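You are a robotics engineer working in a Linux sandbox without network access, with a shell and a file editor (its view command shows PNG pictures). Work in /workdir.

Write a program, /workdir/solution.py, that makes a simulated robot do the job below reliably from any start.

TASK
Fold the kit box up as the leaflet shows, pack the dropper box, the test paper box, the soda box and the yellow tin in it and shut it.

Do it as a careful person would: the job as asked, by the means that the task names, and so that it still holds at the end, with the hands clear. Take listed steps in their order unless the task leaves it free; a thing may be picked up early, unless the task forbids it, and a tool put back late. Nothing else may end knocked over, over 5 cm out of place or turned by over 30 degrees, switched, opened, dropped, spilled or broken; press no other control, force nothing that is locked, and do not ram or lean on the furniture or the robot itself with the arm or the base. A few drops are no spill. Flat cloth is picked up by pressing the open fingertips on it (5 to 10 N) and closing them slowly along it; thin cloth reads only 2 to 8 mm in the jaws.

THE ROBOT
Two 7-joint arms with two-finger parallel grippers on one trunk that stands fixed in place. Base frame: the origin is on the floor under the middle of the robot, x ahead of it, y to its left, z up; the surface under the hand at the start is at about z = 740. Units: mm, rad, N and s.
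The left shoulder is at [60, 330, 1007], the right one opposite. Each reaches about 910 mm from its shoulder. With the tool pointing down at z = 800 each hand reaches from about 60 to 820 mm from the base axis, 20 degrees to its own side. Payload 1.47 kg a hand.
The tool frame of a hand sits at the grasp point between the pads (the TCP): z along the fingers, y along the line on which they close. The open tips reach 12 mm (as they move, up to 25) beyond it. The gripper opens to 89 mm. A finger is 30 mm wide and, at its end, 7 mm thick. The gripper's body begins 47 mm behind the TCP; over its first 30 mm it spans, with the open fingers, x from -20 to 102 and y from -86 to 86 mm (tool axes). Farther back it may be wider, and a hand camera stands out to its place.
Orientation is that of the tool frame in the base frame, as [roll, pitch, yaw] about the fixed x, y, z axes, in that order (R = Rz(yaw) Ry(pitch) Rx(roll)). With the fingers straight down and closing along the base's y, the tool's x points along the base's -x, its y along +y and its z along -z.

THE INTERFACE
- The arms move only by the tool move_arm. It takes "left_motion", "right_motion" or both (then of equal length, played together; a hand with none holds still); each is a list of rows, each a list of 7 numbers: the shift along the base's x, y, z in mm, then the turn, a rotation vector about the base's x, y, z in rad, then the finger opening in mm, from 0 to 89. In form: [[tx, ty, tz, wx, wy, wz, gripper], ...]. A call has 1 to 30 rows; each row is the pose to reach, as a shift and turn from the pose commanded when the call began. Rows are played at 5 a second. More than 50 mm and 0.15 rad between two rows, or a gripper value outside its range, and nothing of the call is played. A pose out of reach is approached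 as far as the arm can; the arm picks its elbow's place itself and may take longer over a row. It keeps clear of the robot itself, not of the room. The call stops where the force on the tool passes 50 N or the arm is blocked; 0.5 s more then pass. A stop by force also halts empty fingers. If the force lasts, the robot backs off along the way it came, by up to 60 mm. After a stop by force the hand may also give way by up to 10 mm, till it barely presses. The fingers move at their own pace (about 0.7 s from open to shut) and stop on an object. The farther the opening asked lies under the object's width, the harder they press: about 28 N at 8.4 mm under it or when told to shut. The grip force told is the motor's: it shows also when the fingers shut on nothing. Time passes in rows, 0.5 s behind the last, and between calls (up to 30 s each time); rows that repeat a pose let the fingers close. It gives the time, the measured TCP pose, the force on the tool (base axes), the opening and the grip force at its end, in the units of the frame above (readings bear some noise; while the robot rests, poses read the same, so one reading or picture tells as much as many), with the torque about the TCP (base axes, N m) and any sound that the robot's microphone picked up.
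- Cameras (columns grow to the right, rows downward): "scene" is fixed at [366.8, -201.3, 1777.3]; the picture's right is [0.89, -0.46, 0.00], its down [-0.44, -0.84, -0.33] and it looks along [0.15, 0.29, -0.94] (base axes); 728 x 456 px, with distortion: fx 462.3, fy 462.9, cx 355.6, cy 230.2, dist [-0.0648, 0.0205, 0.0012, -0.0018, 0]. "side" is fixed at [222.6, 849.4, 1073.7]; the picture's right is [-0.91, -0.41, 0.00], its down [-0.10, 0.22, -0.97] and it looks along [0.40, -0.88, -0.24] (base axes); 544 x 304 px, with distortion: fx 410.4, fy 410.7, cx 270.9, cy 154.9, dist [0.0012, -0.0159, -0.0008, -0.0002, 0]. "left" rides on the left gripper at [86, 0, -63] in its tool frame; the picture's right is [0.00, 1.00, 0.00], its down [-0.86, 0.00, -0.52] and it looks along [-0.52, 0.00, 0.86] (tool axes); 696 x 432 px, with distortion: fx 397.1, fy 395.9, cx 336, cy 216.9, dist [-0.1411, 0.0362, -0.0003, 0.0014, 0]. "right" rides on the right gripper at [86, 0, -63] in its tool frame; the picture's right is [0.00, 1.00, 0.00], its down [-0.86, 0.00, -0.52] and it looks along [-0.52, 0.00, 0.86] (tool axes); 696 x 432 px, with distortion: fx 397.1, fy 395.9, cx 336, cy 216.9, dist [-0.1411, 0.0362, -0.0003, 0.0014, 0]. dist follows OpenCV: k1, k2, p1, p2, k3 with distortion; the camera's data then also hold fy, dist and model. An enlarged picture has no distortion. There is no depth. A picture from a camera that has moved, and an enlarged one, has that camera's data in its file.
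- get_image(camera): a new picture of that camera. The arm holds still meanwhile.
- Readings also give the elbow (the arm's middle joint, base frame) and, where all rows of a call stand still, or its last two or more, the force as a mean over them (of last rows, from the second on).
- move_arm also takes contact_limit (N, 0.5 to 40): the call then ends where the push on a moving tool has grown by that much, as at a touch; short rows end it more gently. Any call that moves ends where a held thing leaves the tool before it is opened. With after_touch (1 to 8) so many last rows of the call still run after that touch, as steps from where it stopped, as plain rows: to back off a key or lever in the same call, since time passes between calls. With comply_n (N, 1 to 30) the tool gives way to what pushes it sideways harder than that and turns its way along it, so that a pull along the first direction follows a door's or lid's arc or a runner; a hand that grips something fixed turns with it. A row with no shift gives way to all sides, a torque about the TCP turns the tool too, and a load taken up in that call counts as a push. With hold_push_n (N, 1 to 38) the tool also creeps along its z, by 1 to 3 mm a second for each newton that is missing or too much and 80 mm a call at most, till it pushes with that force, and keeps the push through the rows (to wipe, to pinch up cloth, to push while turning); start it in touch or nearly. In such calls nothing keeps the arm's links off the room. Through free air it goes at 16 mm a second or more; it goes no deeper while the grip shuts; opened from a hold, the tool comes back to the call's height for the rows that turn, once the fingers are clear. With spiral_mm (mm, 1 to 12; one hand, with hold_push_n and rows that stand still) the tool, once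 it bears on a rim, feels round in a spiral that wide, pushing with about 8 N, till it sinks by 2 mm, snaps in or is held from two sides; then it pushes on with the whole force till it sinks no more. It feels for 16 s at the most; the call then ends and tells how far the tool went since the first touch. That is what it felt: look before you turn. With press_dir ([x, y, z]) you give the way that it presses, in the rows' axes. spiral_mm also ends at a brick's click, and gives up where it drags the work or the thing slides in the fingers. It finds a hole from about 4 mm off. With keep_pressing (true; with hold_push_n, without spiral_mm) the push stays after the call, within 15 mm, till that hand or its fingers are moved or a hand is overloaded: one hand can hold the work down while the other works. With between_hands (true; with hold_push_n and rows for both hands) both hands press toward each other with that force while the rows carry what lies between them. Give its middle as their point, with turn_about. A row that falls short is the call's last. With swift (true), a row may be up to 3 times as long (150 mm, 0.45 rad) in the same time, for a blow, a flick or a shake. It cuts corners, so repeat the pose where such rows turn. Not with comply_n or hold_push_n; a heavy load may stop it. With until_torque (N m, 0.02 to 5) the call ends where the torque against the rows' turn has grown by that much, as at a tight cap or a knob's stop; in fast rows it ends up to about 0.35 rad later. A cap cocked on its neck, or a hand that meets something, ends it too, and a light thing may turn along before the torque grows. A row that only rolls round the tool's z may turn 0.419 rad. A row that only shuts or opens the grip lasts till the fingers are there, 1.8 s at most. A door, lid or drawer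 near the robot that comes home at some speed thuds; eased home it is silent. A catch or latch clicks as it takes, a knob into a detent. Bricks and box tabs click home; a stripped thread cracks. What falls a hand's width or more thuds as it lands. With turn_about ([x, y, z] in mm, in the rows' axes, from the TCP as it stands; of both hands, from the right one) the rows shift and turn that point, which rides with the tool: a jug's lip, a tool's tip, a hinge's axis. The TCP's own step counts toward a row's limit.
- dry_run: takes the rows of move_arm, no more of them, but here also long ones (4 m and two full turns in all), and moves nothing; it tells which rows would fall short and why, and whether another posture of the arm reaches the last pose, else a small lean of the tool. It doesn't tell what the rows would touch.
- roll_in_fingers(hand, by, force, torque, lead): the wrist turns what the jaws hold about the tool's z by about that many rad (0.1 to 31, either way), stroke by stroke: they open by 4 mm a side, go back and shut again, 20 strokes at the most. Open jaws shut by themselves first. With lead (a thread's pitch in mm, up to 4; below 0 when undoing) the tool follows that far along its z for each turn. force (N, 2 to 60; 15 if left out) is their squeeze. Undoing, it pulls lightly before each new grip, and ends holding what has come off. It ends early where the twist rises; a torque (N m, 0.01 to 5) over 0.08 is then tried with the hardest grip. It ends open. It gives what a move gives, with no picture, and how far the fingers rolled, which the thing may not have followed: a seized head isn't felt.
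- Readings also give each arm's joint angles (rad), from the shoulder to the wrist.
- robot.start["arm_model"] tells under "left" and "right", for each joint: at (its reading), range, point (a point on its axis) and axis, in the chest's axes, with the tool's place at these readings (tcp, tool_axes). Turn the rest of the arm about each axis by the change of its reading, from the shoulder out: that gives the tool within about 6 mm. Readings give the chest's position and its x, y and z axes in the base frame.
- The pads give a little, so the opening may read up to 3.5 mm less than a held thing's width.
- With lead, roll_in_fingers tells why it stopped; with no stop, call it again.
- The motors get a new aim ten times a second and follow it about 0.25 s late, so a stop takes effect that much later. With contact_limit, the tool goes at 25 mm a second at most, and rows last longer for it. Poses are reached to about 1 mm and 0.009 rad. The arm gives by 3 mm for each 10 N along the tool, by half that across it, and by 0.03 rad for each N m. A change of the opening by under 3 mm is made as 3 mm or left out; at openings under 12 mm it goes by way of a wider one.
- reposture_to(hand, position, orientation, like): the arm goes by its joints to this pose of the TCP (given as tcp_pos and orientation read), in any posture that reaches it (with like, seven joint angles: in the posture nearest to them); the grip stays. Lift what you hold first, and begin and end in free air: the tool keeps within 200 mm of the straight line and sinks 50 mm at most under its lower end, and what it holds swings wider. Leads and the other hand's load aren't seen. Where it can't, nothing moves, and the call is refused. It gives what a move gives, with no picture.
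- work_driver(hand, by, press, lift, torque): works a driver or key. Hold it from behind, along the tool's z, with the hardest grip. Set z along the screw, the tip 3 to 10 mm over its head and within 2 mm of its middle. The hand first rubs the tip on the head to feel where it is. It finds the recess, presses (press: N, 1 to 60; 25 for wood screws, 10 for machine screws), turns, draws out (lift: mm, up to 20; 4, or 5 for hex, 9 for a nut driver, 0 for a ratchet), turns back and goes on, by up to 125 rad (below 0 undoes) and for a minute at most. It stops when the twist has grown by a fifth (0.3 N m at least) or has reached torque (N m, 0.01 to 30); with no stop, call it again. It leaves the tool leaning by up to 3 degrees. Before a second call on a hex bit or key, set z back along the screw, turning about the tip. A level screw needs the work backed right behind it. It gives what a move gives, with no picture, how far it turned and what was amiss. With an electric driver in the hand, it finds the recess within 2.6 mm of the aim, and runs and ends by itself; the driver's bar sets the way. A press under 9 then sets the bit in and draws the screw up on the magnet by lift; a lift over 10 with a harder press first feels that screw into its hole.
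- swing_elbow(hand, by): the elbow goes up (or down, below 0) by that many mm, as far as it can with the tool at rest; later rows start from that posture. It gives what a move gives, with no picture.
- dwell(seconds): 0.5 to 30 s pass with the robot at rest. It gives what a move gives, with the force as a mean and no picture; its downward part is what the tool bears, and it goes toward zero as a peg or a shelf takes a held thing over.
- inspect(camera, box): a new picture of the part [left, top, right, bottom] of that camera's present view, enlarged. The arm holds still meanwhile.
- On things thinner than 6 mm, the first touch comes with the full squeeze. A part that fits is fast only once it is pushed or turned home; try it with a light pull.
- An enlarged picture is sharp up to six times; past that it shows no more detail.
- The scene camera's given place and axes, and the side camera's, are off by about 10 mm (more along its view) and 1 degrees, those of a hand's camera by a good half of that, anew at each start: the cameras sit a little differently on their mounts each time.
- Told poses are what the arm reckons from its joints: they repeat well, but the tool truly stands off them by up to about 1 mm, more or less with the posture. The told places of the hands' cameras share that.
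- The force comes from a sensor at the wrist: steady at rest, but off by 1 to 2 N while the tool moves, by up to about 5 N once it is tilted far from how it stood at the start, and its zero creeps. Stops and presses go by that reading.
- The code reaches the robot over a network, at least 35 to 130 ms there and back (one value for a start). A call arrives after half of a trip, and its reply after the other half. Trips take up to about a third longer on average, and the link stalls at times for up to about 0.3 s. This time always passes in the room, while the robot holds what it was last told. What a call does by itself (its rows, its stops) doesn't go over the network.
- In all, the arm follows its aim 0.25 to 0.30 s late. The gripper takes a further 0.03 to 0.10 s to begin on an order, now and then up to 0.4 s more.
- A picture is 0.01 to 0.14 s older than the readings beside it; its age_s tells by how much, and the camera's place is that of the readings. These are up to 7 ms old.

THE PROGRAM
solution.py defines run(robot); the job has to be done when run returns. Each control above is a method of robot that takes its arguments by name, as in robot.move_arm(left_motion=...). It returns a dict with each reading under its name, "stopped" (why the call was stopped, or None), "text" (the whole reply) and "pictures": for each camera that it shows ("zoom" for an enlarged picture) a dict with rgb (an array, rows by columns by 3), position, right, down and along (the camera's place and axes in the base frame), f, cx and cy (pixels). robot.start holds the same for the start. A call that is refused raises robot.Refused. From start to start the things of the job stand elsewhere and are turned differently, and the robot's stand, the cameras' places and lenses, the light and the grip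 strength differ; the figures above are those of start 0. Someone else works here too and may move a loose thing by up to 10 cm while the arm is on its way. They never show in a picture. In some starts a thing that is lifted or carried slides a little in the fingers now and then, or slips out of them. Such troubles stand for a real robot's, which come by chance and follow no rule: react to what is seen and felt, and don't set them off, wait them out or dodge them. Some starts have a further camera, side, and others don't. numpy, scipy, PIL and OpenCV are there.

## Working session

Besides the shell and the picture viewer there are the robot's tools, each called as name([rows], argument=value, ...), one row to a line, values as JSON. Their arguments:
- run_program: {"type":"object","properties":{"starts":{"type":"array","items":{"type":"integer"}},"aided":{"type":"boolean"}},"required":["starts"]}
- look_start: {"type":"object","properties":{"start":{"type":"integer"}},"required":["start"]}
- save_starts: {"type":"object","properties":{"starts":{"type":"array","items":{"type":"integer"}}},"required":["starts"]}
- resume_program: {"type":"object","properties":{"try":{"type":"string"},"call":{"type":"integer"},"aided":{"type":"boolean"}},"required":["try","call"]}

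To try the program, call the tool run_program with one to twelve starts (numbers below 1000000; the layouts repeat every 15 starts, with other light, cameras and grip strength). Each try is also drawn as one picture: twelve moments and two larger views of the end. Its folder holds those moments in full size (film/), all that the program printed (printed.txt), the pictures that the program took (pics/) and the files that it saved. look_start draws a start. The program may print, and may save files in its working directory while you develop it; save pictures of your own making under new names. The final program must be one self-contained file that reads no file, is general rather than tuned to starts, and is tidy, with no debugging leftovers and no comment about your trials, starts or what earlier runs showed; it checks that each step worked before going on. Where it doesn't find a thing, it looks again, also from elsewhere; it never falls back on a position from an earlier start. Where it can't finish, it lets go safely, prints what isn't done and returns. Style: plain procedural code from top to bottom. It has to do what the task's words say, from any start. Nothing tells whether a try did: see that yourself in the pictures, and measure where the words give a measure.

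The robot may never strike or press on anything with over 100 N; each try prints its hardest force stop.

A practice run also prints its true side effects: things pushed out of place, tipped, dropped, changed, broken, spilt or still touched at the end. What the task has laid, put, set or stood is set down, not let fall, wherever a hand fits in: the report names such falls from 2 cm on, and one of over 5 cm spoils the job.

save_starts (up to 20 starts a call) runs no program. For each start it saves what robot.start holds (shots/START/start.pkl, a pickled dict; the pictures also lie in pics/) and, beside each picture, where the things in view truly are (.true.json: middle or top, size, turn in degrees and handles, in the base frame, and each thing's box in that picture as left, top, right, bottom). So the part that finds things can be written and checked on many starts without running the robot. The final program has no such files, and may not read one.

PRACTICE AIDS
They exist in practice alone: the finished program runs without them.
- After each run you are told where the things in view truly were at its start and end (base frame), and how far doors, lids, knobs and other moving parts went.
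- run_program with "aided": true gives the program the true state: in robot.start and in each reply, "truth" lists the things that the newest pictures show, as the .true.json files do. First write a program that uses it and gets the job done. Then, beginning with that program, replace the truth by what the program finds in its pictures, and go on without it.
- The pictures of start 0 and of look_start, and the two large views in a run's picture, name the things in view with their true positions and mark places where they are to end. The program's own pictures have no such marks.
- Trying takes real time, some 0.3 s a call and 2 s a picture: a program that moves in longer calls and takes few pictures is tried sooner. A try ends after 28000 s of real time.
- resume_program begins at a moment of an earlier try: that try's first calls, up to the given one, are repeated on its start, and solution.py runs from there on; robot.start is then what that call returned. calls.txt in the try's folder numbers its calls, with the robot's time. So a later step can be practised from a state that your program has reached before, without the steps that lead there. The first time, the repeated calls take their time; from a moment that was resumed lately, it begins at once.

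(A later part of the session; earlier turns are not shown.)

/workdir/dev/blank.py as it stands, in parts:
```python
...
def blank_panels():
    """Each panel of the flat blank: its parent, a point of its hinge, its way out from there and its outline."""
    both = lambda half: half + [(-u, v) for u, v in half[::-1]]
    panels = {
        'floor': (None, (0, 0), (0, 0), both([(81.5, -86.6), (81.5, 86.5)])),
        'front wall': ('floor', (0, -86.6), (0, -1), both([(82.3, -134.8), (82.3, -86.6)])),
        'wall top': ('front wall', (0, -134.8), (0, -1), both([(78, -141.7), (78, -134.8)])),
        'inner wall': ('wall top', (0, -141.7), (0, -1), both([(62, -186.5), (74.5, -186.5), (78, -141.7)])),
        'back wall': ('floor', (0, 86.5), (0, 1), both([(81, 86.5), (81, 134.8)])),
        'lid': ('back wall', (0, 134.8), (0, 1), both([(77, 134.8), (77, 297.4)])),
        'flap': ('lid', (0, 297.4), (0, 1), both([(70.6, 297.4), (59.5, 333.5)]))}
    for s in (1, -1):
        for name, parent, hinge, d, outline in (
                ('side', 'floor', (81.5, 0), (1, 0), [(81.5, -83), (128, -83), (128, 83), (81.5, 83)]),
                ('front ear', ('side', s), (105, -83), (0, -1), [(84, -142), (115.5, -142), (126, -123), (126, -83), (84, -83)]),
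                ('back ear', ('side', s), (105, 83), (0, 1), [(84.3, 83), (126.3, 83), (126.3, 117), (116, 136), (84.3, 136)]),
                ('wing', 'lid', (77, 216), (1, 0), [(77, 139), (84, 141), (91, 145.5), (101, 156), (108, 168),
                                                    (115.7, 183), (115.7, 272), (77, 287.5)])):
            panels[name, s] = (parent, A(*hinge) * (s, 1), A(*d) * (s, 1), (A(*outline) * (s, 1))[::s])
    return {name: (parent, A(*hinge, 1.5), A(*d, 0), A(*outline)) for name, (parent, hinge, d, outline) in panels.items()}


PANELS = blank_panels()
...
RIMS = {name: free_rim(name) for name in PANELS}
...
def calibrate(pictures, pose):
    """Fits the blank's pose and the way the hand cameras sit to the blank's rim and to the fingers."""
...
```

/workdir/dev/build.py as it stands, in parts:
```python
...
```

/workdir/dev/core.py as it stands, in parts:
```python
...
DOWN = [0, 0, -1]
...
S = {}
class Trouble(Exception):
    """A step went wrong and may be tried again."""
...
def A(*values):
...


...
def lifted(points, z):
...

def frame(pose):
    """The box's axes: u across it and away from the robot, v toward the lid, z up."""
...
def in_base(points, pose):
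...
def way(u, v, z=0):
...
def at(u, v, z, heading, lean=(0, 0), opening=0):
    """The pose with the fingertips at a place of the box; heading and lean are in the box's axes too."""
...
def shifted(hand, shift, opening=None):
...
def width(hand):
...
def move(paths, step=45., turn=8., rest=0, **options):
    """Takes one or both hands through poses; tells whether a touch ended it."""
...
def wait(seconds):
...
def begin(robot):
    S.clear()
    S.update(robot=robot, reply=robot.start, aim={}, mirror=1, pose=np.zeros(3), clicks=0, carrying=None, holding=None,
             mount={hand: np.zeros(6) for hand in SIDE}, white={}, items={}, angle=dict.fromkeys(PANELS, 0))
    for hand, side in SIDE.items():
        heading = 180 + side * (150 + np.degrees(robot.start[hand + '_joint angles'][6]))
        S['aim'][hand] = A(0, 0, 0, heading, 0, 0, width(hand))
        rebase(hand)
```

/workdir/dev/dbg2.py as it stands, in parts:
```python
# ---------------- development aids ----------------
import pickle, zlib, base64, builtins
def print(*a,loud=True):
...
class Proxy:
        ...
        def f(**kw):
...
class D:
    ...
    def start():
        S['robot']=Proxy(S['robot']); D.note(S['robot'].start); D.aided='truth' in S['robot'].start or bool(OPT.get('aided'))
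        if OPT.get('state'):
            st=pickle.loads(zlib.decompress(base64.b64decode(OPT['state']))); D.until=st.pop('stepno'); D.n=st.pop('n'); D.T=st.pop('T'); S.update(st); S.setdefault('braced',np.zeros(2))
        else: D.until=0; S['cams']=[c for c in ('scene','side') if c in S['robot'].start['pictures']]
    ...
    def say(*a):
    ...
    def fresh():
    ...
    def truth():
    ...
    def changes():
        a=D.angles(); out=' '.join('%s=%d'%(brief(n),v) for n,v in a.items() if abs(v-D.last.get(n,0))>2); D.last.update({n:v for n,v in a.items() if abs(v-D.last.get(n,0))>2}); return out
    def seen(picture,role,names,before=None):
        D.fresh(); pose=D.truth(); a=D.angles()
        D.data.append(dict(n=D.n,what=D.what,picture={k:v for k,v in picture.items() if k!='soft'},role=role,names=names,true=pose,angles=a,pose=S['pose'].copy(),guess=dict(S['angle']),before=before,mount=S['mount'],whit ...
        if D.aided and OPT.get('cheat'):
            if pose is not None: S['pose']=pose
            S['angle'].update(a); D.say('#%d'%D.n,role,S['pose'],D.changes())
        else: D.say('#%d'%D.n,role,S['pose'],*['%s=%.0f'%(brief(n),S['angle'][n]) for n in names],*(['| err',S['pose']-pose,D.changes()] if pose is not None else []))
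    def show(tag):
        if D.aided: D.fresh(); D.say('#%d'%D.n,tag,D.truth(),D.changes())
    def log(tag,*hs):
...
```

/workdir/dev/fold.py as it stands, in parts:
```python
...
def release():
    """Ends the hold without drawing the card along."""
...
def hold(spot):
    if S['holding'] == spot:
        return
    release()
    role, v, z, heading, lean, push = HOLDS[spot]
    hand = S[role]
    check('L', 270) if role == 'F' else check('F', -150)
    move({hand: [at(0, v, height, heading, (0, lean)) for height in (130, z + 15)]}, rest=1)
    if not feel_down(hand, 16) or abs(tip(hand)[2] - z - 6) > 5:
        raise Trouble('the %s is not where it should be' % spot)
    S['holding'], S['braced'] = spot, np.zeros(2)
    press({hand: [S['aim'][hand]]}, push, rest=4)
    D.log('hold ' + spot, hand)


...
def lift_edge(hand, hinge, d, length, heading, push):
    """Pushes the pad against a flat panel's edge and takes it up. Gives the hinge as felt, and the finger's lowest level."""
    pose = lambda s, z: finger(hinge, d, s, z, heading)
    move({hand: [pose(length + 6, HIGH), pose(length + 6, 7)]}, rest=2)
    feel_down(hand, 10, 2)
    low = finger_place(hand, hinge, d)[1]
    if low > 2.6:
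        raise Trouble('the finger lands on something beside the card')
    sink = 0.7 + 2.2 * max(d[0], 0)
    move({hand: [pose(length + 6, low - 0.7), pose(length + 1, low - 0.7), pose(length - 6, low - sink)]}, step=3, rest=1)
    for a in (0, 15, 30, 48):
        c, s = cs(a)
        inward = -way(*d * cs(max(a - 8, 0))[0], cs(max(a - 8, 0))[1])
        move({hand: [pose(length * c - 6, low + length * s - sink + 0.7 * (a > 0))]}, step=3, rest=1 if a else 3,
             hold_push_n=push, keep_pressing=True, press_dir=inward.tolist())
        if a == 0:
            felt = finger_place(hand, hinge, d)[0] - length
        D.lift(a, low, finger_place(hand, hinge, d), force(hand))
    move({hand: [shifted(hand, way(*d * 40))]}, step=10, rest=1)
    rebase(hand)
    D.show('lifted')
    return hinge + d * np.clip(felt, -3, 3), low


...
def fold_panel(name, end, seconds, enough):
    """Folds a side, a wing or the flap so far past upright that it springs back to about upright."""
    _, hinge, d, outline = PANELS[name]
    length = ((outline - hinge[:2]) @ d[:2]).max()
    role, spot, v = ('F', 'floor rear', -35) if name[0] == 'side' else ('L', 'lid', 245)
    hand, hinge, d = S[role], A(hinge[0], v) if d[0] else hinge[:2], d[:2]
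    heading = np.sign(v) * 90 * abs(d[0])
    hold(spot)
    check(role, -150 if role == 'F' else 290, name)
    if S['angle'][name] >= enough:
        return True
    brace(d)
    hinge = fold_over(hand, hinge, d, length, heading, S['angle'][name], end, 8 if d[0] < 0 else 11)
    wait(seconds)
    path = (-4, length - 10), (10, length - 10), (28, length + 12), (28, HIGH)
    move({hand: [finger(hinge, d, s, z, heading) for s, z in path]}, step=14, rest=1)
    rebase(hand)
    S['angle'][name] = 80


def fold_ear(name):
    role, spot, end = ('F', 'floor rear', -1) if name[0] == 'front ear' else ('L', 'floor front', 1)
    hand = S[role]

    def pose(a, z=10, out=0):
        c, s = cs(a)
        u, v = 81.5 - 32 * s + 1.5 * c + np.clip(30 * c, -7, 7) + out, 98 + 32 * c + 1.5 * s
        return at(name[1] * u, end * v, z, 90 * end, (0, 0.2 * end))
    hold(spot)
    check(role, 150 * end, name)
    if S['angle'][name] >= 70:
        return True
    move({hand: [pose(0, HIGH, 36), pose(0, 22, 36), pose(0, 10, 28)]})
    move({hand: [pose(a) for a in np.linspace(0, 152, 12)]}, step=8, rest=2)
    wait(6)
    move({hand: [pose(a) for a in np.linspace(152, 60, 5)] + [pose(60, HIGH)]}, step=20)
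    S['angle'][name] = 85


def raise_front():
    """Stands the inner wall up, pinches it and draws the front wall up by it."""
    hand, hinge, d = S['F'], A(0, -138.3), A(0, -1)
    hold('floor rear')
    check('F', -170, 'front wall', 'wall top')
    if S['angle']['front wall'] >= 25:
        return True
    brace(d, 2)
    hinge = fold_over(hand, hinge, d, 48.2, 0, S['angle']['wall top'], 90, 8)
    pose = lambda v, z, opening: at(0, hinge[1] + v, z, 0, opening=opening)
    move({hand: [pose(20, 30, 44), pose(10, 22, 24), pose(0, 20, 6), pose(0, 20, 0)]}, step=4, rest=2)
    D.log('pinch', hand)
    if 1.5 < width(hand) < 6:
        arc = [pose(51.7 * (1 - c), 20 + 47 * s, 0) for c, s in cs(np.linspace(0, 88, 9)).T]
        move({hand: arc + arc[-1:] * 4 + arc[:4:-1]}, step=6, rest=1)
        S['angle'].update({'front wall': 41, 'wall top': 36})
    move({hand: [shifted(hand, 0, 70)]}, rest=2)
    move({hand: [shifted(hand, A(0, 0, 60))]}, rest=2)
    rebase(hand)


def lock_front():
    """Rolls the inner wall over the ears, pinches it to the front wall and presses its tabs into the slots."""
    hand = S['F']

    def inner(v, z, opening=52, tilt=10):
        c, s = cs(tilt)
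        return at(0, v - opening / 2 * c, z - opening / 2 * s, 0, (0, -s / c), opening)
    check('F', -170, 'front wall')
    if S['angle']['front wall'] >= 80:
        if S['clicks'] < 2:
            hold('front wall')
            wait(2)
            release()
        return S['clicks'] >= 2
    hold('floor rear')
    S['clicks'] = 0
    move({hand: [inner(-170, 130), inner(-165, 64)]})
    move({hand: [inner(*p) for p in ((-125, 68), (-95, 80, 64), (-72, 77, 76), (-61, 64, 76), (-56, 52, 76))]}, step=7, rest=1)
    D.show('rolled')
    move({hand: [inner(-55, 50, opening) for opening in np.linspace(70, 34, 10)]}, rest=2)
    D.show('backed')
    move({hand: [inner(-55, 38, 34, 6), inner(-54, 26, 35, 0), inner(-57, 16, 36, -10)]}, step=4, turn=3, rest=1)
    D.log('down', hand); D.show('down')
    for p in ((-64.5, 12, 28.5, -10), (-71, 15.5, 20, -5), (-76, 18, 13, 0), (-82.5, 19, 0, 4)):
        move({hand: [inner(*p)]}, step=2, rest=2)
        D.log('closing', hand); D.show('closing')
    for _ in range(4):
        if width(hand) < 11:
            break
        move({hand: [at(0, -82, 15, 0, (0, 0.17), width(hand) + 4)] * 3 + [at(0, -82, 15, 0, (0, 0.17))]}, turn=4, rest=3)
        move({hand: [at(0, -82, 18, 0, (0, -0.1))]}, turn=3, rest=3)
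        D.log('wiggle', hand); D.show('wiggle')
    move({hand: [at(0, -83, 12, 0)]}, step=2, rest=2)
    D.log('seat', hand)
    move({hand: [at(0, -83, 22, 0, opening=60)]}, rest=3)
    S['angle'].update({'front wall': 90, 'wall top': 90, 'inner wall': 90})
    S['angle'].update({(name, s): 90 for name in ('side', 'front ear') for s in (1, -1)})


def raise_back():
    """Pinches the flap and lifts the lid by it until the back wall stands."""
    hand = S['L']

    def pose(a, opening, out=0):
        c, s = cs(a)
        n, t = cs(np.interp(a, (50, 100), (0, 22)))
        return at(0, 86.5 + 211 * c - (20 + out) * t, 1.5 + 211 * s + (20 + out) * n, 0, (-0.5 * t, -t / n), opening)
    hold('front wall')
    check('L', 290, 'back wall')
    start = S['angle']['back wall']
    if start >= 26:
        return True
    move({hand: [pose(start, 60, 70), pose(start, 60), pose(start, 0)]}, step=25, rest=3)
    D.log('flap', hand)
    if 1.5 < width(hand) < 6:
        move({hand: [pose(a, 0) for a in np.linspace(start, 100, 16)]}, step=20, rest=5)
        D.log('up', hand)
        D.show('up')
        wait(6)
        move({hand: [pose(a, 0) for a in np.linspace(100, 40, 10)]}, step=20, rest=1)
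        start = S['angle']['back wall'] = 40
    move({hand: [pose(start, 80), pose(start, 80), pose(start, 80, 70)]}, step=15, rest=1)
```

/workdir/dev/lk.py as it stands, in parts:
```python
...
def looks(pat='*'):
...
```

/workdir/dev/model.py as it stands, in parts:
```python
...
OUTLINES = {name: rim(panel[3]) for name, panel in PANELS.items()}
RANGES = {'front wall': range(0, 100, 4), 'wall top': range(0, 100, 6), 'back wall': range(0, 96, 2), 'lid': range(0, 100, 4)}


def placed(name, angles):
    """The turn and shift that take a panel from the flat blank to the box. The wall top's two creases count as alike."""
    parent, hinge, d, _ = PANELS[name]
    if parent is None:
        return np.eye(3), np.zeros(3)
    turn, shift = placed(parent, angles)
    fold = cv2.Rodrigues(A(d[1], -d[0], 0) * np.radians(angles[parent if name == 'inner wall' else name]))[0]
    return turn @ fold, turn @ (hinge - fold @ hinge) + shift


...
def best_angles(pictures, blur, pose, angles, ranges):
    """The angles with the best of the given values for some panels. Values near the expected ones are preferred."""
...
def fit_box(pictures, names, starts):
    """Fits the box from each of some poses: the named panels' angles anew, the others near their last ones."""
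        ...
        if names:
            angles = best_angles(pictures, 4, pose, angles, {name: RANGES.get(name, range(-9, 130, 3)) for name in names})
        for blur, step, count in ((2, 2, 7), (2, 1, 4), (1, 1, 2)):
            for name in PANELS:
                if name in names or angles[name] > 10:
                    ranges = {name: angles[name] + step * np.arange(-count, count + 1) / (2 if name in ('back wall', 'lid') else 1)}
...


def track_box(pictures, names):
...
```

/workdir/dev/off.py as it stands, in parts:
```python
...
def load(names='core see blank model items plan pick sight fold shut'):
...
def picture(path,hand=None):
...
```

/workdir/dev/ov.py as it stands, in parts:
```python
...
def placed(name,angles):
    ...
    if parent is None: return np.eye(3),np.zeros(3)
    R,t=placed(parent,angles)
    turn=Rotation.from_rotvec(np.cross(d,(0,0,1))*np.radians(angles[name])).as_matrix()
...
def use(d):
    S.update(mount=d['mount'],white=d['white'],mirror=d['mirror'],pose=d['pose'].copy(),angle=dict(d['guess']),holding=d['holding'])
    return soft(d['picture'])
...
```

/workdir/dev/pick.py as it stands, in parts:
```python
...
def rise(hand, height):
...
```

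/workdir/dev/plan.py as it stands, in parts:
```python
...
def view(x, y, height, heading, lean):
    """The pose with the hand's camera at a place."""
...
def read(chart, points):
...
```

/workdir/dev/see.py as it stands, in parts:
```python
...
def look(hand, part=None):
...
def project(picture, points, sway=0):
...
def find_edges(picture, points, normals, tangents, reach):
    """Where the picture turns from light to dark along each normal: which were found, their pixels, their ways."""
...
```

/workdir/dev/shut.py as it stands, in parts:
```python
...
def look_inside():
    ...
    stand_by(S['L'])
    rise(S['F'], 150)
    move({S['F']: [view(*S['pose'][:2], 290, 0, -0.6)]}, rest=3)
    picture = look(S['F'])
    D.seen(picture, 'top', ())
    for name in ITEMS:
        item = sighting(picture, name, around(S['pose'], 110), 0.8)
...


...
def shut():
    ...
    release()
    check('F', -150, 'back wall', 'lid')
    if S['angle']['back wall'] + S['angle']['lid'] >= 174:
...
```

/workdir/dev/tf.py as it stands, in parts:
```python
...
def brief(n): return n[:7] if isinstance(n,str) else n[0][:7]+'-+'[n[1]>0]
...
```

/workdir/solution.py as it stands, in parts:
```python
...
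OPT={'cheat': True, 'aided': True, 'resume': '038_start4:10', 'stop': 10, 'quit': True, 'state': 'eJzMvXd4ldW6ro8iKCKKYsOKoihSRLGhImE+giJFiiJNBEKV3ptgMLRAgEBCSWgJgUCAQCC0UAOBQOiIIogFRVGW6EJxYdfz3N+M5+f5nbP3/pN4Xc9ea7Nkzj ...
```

```bash
cd /workdir/dev; ls ../runs/038_start2/pics | head -12; cat > res2.py <<'EOF'
from off import *
import collections
G=load(); S=G['S']; globals().update({k:v for k,v in G.items() if not k.startswith('__')})
acc=collections.defaultdict(list); runs=['032_start5','036_start3','036_start4','036_start6','038_start2']
for r in runs:
    st=pickle.load(open('/workdir/runs/%s/state_2.pkl'%r,'rb')); S.update(st)
    fs=[f for f in sorted(glob.glob('/workdir/runs/%s/pics/*.png'%r)) if f.endswith(('left.png','right.png')) and int(f.split('/')[-1][:3])<st['n']+1][:6]
    Ps=[dict(picture(f),opening=89) for f in fs]
    ag,pose=calibrate(Ps,st['pose']); print(r,len(Ps),round(ag,3),pose-st['pose'],S['mount']['left'],S['mount']['right'])
    for P in Ps:
        for name in PANELS:
            pts,nor=RIMS[name]
            if not len(pts): continue
            X=in_base(lifted(pts,3.),pose); N=lifted(nor,0.)@frame(pose)
            ok,found,across=find_edges(P,X,N,np.cross(N,DOWN),4)
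            px=project(P,X[ok]); sc=((project(P,X[ok]+N[ok])-px)*across).sum(1)
            off=(((found-px)*across).sum(1)-0.4)/sc
            for p,n_,o in zip(pts[ok],nor[ok],off): acc[name if isinstance(name,str) else name[0],(abs(n_[0]).round(1),n_[1].round(1)),r].append(o)
for n,nn in sorted({k[:2] for k in acc}):
    print(n,np.array(nn),np.array([np.median(acc[n,nn,r]) for r in runs if len(acc[n,nn,r])>3]))
EOF
python3 res2.py
```

```text
000_left.json
000_left.png
000_right.json
000_right.png
000_scene.json
000_scene.png
000_side.json
000_side.png
003_left.json
003_left.png
004_right.json
004_right.png
032_start5 4 0.979 [ 0.  -0.4 -0. ] [ 1.1  0.6 -1.9  0.5 -0.7  0.2] [ 4.2 -6.1 10.1 -0.3 -0.7 -0.4]
036_start3 4 0.976 [-0.3  0.6  0. ] [-7.4 -6.2  1.9  0.1  0.1 -0.2] [-4.3 -1.3  9.2 -0.1 -0.4 -0.8]
036_start4 4 0.975 [-0.  -0.5 -0. ] [ 2.8 -8.4  4.9 -0.3  0.1 -0.8] [ 2.7  0.9 20.  -0.4 -0.6 -0.1]
036_start6 4 0.981 [ 0.1 -0.3 -0. ] [ 4.5 -3.8  7.5 -0.5 -0.3  0.5] [-1.7 -0.1 -0.   0.1 -0.4 -0.3]
038_start2 4 0.958 [-0.2 -0.4 -0. ] [ 0.4  4.7 18.4  0.2 -0.3  0.9] [-7.3 -0.8  5.6  0.4  0.1 -0.2]
back ear [0. 1.] [ 0.2  0.5 -0.9  0.   0.9]
back ear [0.9 0.5] [ 0.  -0.3 -0.3  0.1  0.2]
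back ear [1. 0.] [ 0.  -0.3 -0.6 -0.1 -0.1]
flap [0. 1.] [ 0.7  1.  -0.1 -0.   0.9]
flap [1.  0.3] [ 0.3  0.8  0.2 -0.   1. ]
front ear [ 0. -1.] [2.  1.6 2.3 1.2 0.8]
front ear [ 0.9 -0.5] [1.3 1.  1.  0.4 0.9]
front ear [1. 0.] [ 0.5  0.4 -0.2  0.1  0.2]
front wall [ 0. -1.] [1.1 1.4 0.7 0.1 0.2]
inner wall [ 0. -1.] [1.7 1.1 1.9 1.7 1.3]
inner wall [ 1.  -0.1] [ 0.2  0.1 -0.3  0.   0. ]
lid [0. 1.] [-1.7 -1.1 -2.  -2.1 -2.7]
lid [1. 0.] [-0.1  0.   0.1 -0.3  0.1]
side [ 0. -1.] [1.5 1.5 0.6 1.1]
side [0. 1.] [-2.9 -2.  -0.5 -1.1]
side [1. 0.] [ 0.2  0.2 -0.2  0.1  0.1]
wing [ 0.3 -1. ] [-0.4  0.2  0.9 -0.2 -0.5]
wing [0.4 0.9] [ 0.7  0.6 -0.3  0.1  1. ]
wing [ 0.5 -0.8] [ 0.6  0.2  1.1  0.2 -0.1]
wing [ 0.7 -0.7] [ 0.6  0.4  1.   0.1 -0. ]
wing [ 0.9 -0.5] [ 0.4 -0.   0.4 -0.1 -0.1]
wing [1. 0.] [ 0.1 -0.1 -0.3 -0.1  0.7]
```

```bash
cd /workdir/dev; python3 - <<'EOF'
s=open('blank.py').read()
s=s.replace("both([(70.6, 297.4), (59.5, 333.5)])","both([(71.4, 297.4), (60, 335.4)])")
s=s.replace("""[(77, 139), (84, 141), (91, 145.5), (101, 156), (108, 168),
                                                    (115.7, 183), (115.7, 272), (77, 287.5)]""","""[(77, 140.5), (84, 142.5), (91, 147), (101, 157.5), (108, 169.5),
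                                                    (115.5, 184.5), (115.5, 274), (77, 289.5)]""")
open('blank.py','w').write(s)
s=open('model.py').read()
s=s.replace("""            angles = best_angles(pictures, 4, pose, angles, {name: RANGES.get(name, range(-9, 130, 3)) for name in names})""",
"""            ranges = {name: RANGES.get(name, range(-8, 130, 2)) for name in names}
            angles = best_angles(pictures, 4 if names[0] in RANGES else 2, pose, angles, ranges)""")
open('model.py','w').write(s)
EOF
python3 res2.py | head -14; python3 tf.py '03[2689]*' | grep -v "front w wall"
```

```text
032_start5 4 0.979 [0.6 0.4 0. ] [ 1.   0.9 -2.1  0.4 -0.7  0.3] [ 4.3 -6.  10.  -0.4 -0.7 -0.4]
036_start3 4 0.973 [-0.  -0.9  0. ] [-7.2 -6.   1.7 -0.1  0.1 -0.2] [-4.3 -1.3  9.2 -0.2 -0.4 -0.8]
036_start4 4 0.97 [ 0.7  1.  -0. ] [ 2.5 -8.3  4.8 -0.4 -0.  -0.8] [ 2.7  1.1 19.9 -0.5 -0.6 -0.1]
036_start6 4 0.972 [ 1.4  1.4 -0. ] [ 4.  -3.6  7.3 -0.6 -0.5  0.6] [-1.7  0.1 -0.2  0.  -0.4 -0.3]
038_start2 4 0.949 [0.5 0.4 0. ] [ 0.2  4.7 18.4  0.2 -0.5  0.9] [-7.5 -0.5  5.4  0.2 -0.  -0.2]
back ear [0. 1.] [0.4 1.7 0.8 1.8 1.9]
back ear [0.9 0.5] [ 0.5  0.1  0.   0.8 -0. ]
back ear [1. 0.] [ 0.1 -0.6 -0.1  0.  -0.7]
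flap [0. 1.] [-0.8  1.2 -0.3  0.   0.7]
flap [1.  0.3] [-0.3  0.2 -0.6 -0.3  1. ]
front ear [ 0. -1.] [ 1.5  0.1  0.6 -0.4 -0.2]
front ear [ 0.9 -0.5] [1.  0.6 0.1 0.1 0.2]
front ear [1. 0.] [ 0.3 -0.4 -0.1  0.3  0.5]
front wall [ 0. -1.] [ 0.3 -0.1 -0.9 -1.3 -1.1]
032_start5 29 L   back wa          [0.1 1.1 0.4] sc 459 flap=50+24
036_start6 31 L   back wa          [-0.1 -0.2  0. ] sc 428 flap=50+38
036_start6 32 top                  [ 2.8 -3.1 -0.1] sc 887 wall to=89+16 front e-=89-11 wing-=89-12
135 median [0.4, 0.4, 0.09] 90% [1.08, 1.09, 0.24] score [347.  415.  585.3 887.1] t 2.758033189067134 9.270697116851807
```

```bash
cd /workdir/dev; python3 - <<'EOF'
def sub(f,*pairs):
    s=open(f).read()
    for a,b in zip(pairs[::2],pairs[1::2]):
        assert s.count(a)==1,(f,a,s.count(a)); s=s.replace(a,b)
    open(f,'w').write(s)
open('ed.py','w').write('''def sub(f,*pairs):
    f='/workdir/dev/'+f; s=open(f).read()
    for a,b in zip(pairs[::2],pairs[1::2]):
        assert s.count(a)==1,(f,a,s.count(a)); s=s.replace(a,b)
    open(f,'w').write(s)
''')
sub('model.py',
"""            ranges = {name: RANGES.get(name, range(-8, 130, 2)) for name in names}
""","""            ranges = {name: [angles[name], *RANGES.get(name, range(-8, 130, 2))] for name in names}
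""",
"if name in names or angles[name] > 10:","if name in names or angles[name] > 10 and not (S['locked'] and name in LOCKED):",
"""'lid': range(0, 100, 4)}
""","""'lid': range(0, 100, 4)}
LOCKED = dict.fromkeys(['front wall', 'wall top', ('side', 1), ('side', -1), ('front ear', 1), ('front ear', -1)], 89.5)
""")
sub('core.py',"clicks=0, carrying=None, holding=None,","clicks=0, locked=False, carrying=None, holding=None,")
open('sight.py','w').write('''

# Watching the box

def from_end(role, v):
    hand = S[role]
    height = 130 + 130 * (role == 'L' and S['angle']['back wall'] > 10)
    rise(hand, height - 35)
    move({hand: [at(0, v, height, np.sign(v) * 90)]}, rest=3)
    return look(hand)


def from_above(v, height):
    rise(S['F'], height - 130)
    move({S['F']: [view(*in_base(A(0, v, 0), S['pose'])[:2], height, 0, -0.6)]}, rest=3)
    return look(S['F'])


def check(pictures, *names):
    """Notes the box's pose and the angles of its panels."""
    D.before()
    score, pose, angles = track_box(pictures, names)
    if score >= 220 * len(pictures):
        S['pose'], S['angle'] = pose, angles
    D.seen(pictures, names, score)
    if score < 220 * len(pictures):
        raise Trouble('the box is not seen where it was')
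''')
sub('fold.py',
"check('L', 270) if role == 'F' else check('F', -150)","check([from_end('L', 270) if role == 'F' else from_end('F', -150)])",
"check(role, -150 if role == 'F' else 290, name)","check([from_end(role, -150 if role == 'F' else 290)], name)",
"check(role, 150 * end, name)","check([from_end(role, 150 * end)], name)",
"check('F', -170, 'front wall', 'wall top')","check([from_end('F', -170), from_above(-95, 270)], 'front wall', 'wall top')",
"S['angle']['wall top'], 90, 8)","2 * S['angle']['wall top'], 90, 8)",
"{'front wall': 41, 'wall top': 36}","{'front wall': 41, 'wall top': 18}",
"check('L', 290, 'back wall')","check([from_end('L', 290)], 'back wall')",
"""        start = S['angle']['back wall'] = 40
""","""        start = 40
        S['angle'].update({'back wall': 40, 'flap': 50})
""",
"""    move({hand: [shifted(hand, way(*d * 40))]}, step=10, rest=1)
""","""    move({hand: [shifted(hand, way(*-d * 0.33, 0.12) * length)]}, step=3, rest=2)
    D.log('further', hand)
    move({hand: [shifted(hand, way(*d * 55))]}, step=12, rest=1)
""",
"""    check('F', -170, 'front wall')
    if S['angle']['front wall'] >= 80:
        if S['clicks'] < 2:
            hold('front wall')
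            wait(2)
            release()
        return S['clicks'] >= 2
    hold('floor rear')
    S['clicks'] = 0
    move({hand: [inner(-170, 130), inner(-165, 64)]})
    move({hand: [inner(*p) for p in ((-125, 68), (-95, 80, 64), (-72, 77, 76), (-61, 64, 76), (-56, 52, 76))]}, step=7, rest=1)
    D.show('rolled')
    move({hand: [inner(-55, 50, opening) for opening in np.linspace(70, 34, 10)]}, rest=2)
""","""    check([from_end('F', -170), from_above(-95, 270)], 'front wall', 'wall top')
    if S['angle']['front wall'] >= 80:
        if S['clicks'] < 2:
            hold('front wall')
            wait(2)
            release()
        S['locked'] = S['clicks'] >= 2
        return S['locked']
    hold('floor rear')
    S['clicks'] = 0
    if S['angle']['wall top'] < 30:
        move({hand: [inner(-170, 130), inner(-165, 64)]})
        move({hand: [inner(*p) for p in ((-125, 68), (-95, 80, 64), (-72, 77, 76), (-61, 64, 76), (-56, 52, 76))]}, step=7, rest=1)
        D.show('rolled')
        move({hand: [inner(-55, 50, opening) for opening in np.linspace(70, 34, 10)]}, rest=2)
    else:
        move({hand: [inner(-110, 150, 60, 42), inner(-105, 72, 60, 42)]})
        move({hand: [inner(*p) for p in ((-75, 80, 60, 42), (-48, 82, 60, 42), (-53, 62, 42, 28), (-55, 50, 34))]}, step=5, turn=4, rest=2)
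""",
"if width(hand) < 11:","if width(hand) < 12.5:",
"""    S['angle'].update({'front wall': 90, 'wall top': 90, 'inner wall': 90})
    S['angle'].update({(name, s): 90 for name in ('side', 'front ear') for s in (1, -1)})
""","""    S['angle'].update(LOCKED)
""")
sub('shut.py',
"""    rise(S['F'], 150)
    move({S['F']: [view(*S['pose'][:2], 290, 0, -0.6)]}, rest=3)
    picture = look(S['F'])
    D.seen(picture, 'top', ())
""","""    picture = from_above(0, 290)
    check([picture])
""",
"check('F', -150, 'back wall', 'lid')","check([from_above(0, 290), from_end('F', -150)], 'back wall', 'lid')")
s=open('dbg2.py').read()
a=s.index("    def seen("); b=s.index("    def show(")
s=s[:a]+'''    def before(): D.was=S['pose'].copy(),dict(S['angle']); D.t0=time.process_time()
    def seen(pictures,names,score):
        t=time.process_time()-D.t0; D.fresh(); pose=D.truth(); a=D.angles(); strip=lambda p:{k:v for k,v in p.items() if k not in('soft','edges')}
        D.data.append(dict(n=D.n,what=D.what,picture=strip(pictures[0]),more=[strip(p) for p in pictures[1:]],role=pictures[0]['hand'][0],names=names,true=pose,angles=a,pose=D.was[0],guess=D.was[1],mount=S['mount'],white=S['white'],mirror=S['mirror'],holding=S['holding'],locked=S['locked']))
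        m=dict(a); m.pop('wall top',0); m.pop('inner wall',0)
        if 'wall top' in a and 'inner wall' in a: m['wall top']=(a['wall top']+a['inner wall'])/2
        D.say('#%d'%D.n,S['pose'],'sc%d %.0fs'%(score,t),*['%s=%.0f'%(brief(n),S['angle'][n]) for n in names],*(['| err',S['pose']-pose,D.changes()] if pose is not None else []))
        if pose is not None and (abs((S['pose']-pose)*(1,1,2.5)).max()>4 or any(abs(S['angle'][n]-m[n])>14 for n in names if n in m)):
            print('   #%d MISREAD'%D.n,S['pose']-pose,*['%s=%.0f/%.0f'%(brief(n),S['angle'][n],m.get(n,-99)) for n in names])
            if OPT.get('cheat'): S['pose']=pose; S['angle'].update(m)
'''+s[b:]
s=s.replace("import pickle,","import time, pickle,").replace("S.setdefault('braced',np.zeros(2))","S.setdefault('braced',np.zeros(2)); S.setdefault('locked',D.until>10)")
open('dbg2.py','w').write(s)
s=open('ov.py').read().replace("holding=d['holding'])","holding=d['holding'],locked=d.get('locked',d['guess']['front wall']>85 and 'front' not in d['what']))").replace("def placed(","def placed0(").replace("R,t=placed(","R,t=placed0(")
open('ov.py','w').write(s)
EOF
python3 tf.py '03[56]*' | grep -v "front w wall"; python3 build.py cheat aided v=0
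```

```text
035_start5  6 F   back wa lid      [ 0.3  0.  -0.1] sc 499 back wa=39+54
035_start5  8 F   back wa lid      [-0.1  0.1 -0.2] sc 380 back wa=87+8
036_start6 31 L   back wa          [-0.1 -0.2  0. ] sc 428 flap=50+38
63 median [0.3, 0.37, 0.07] 90% [1.04, 0.87, 0.24] score [380.5 519.2 623.3 777.2] t 2.524548776566036 9.454594135284424
1443 lines
```

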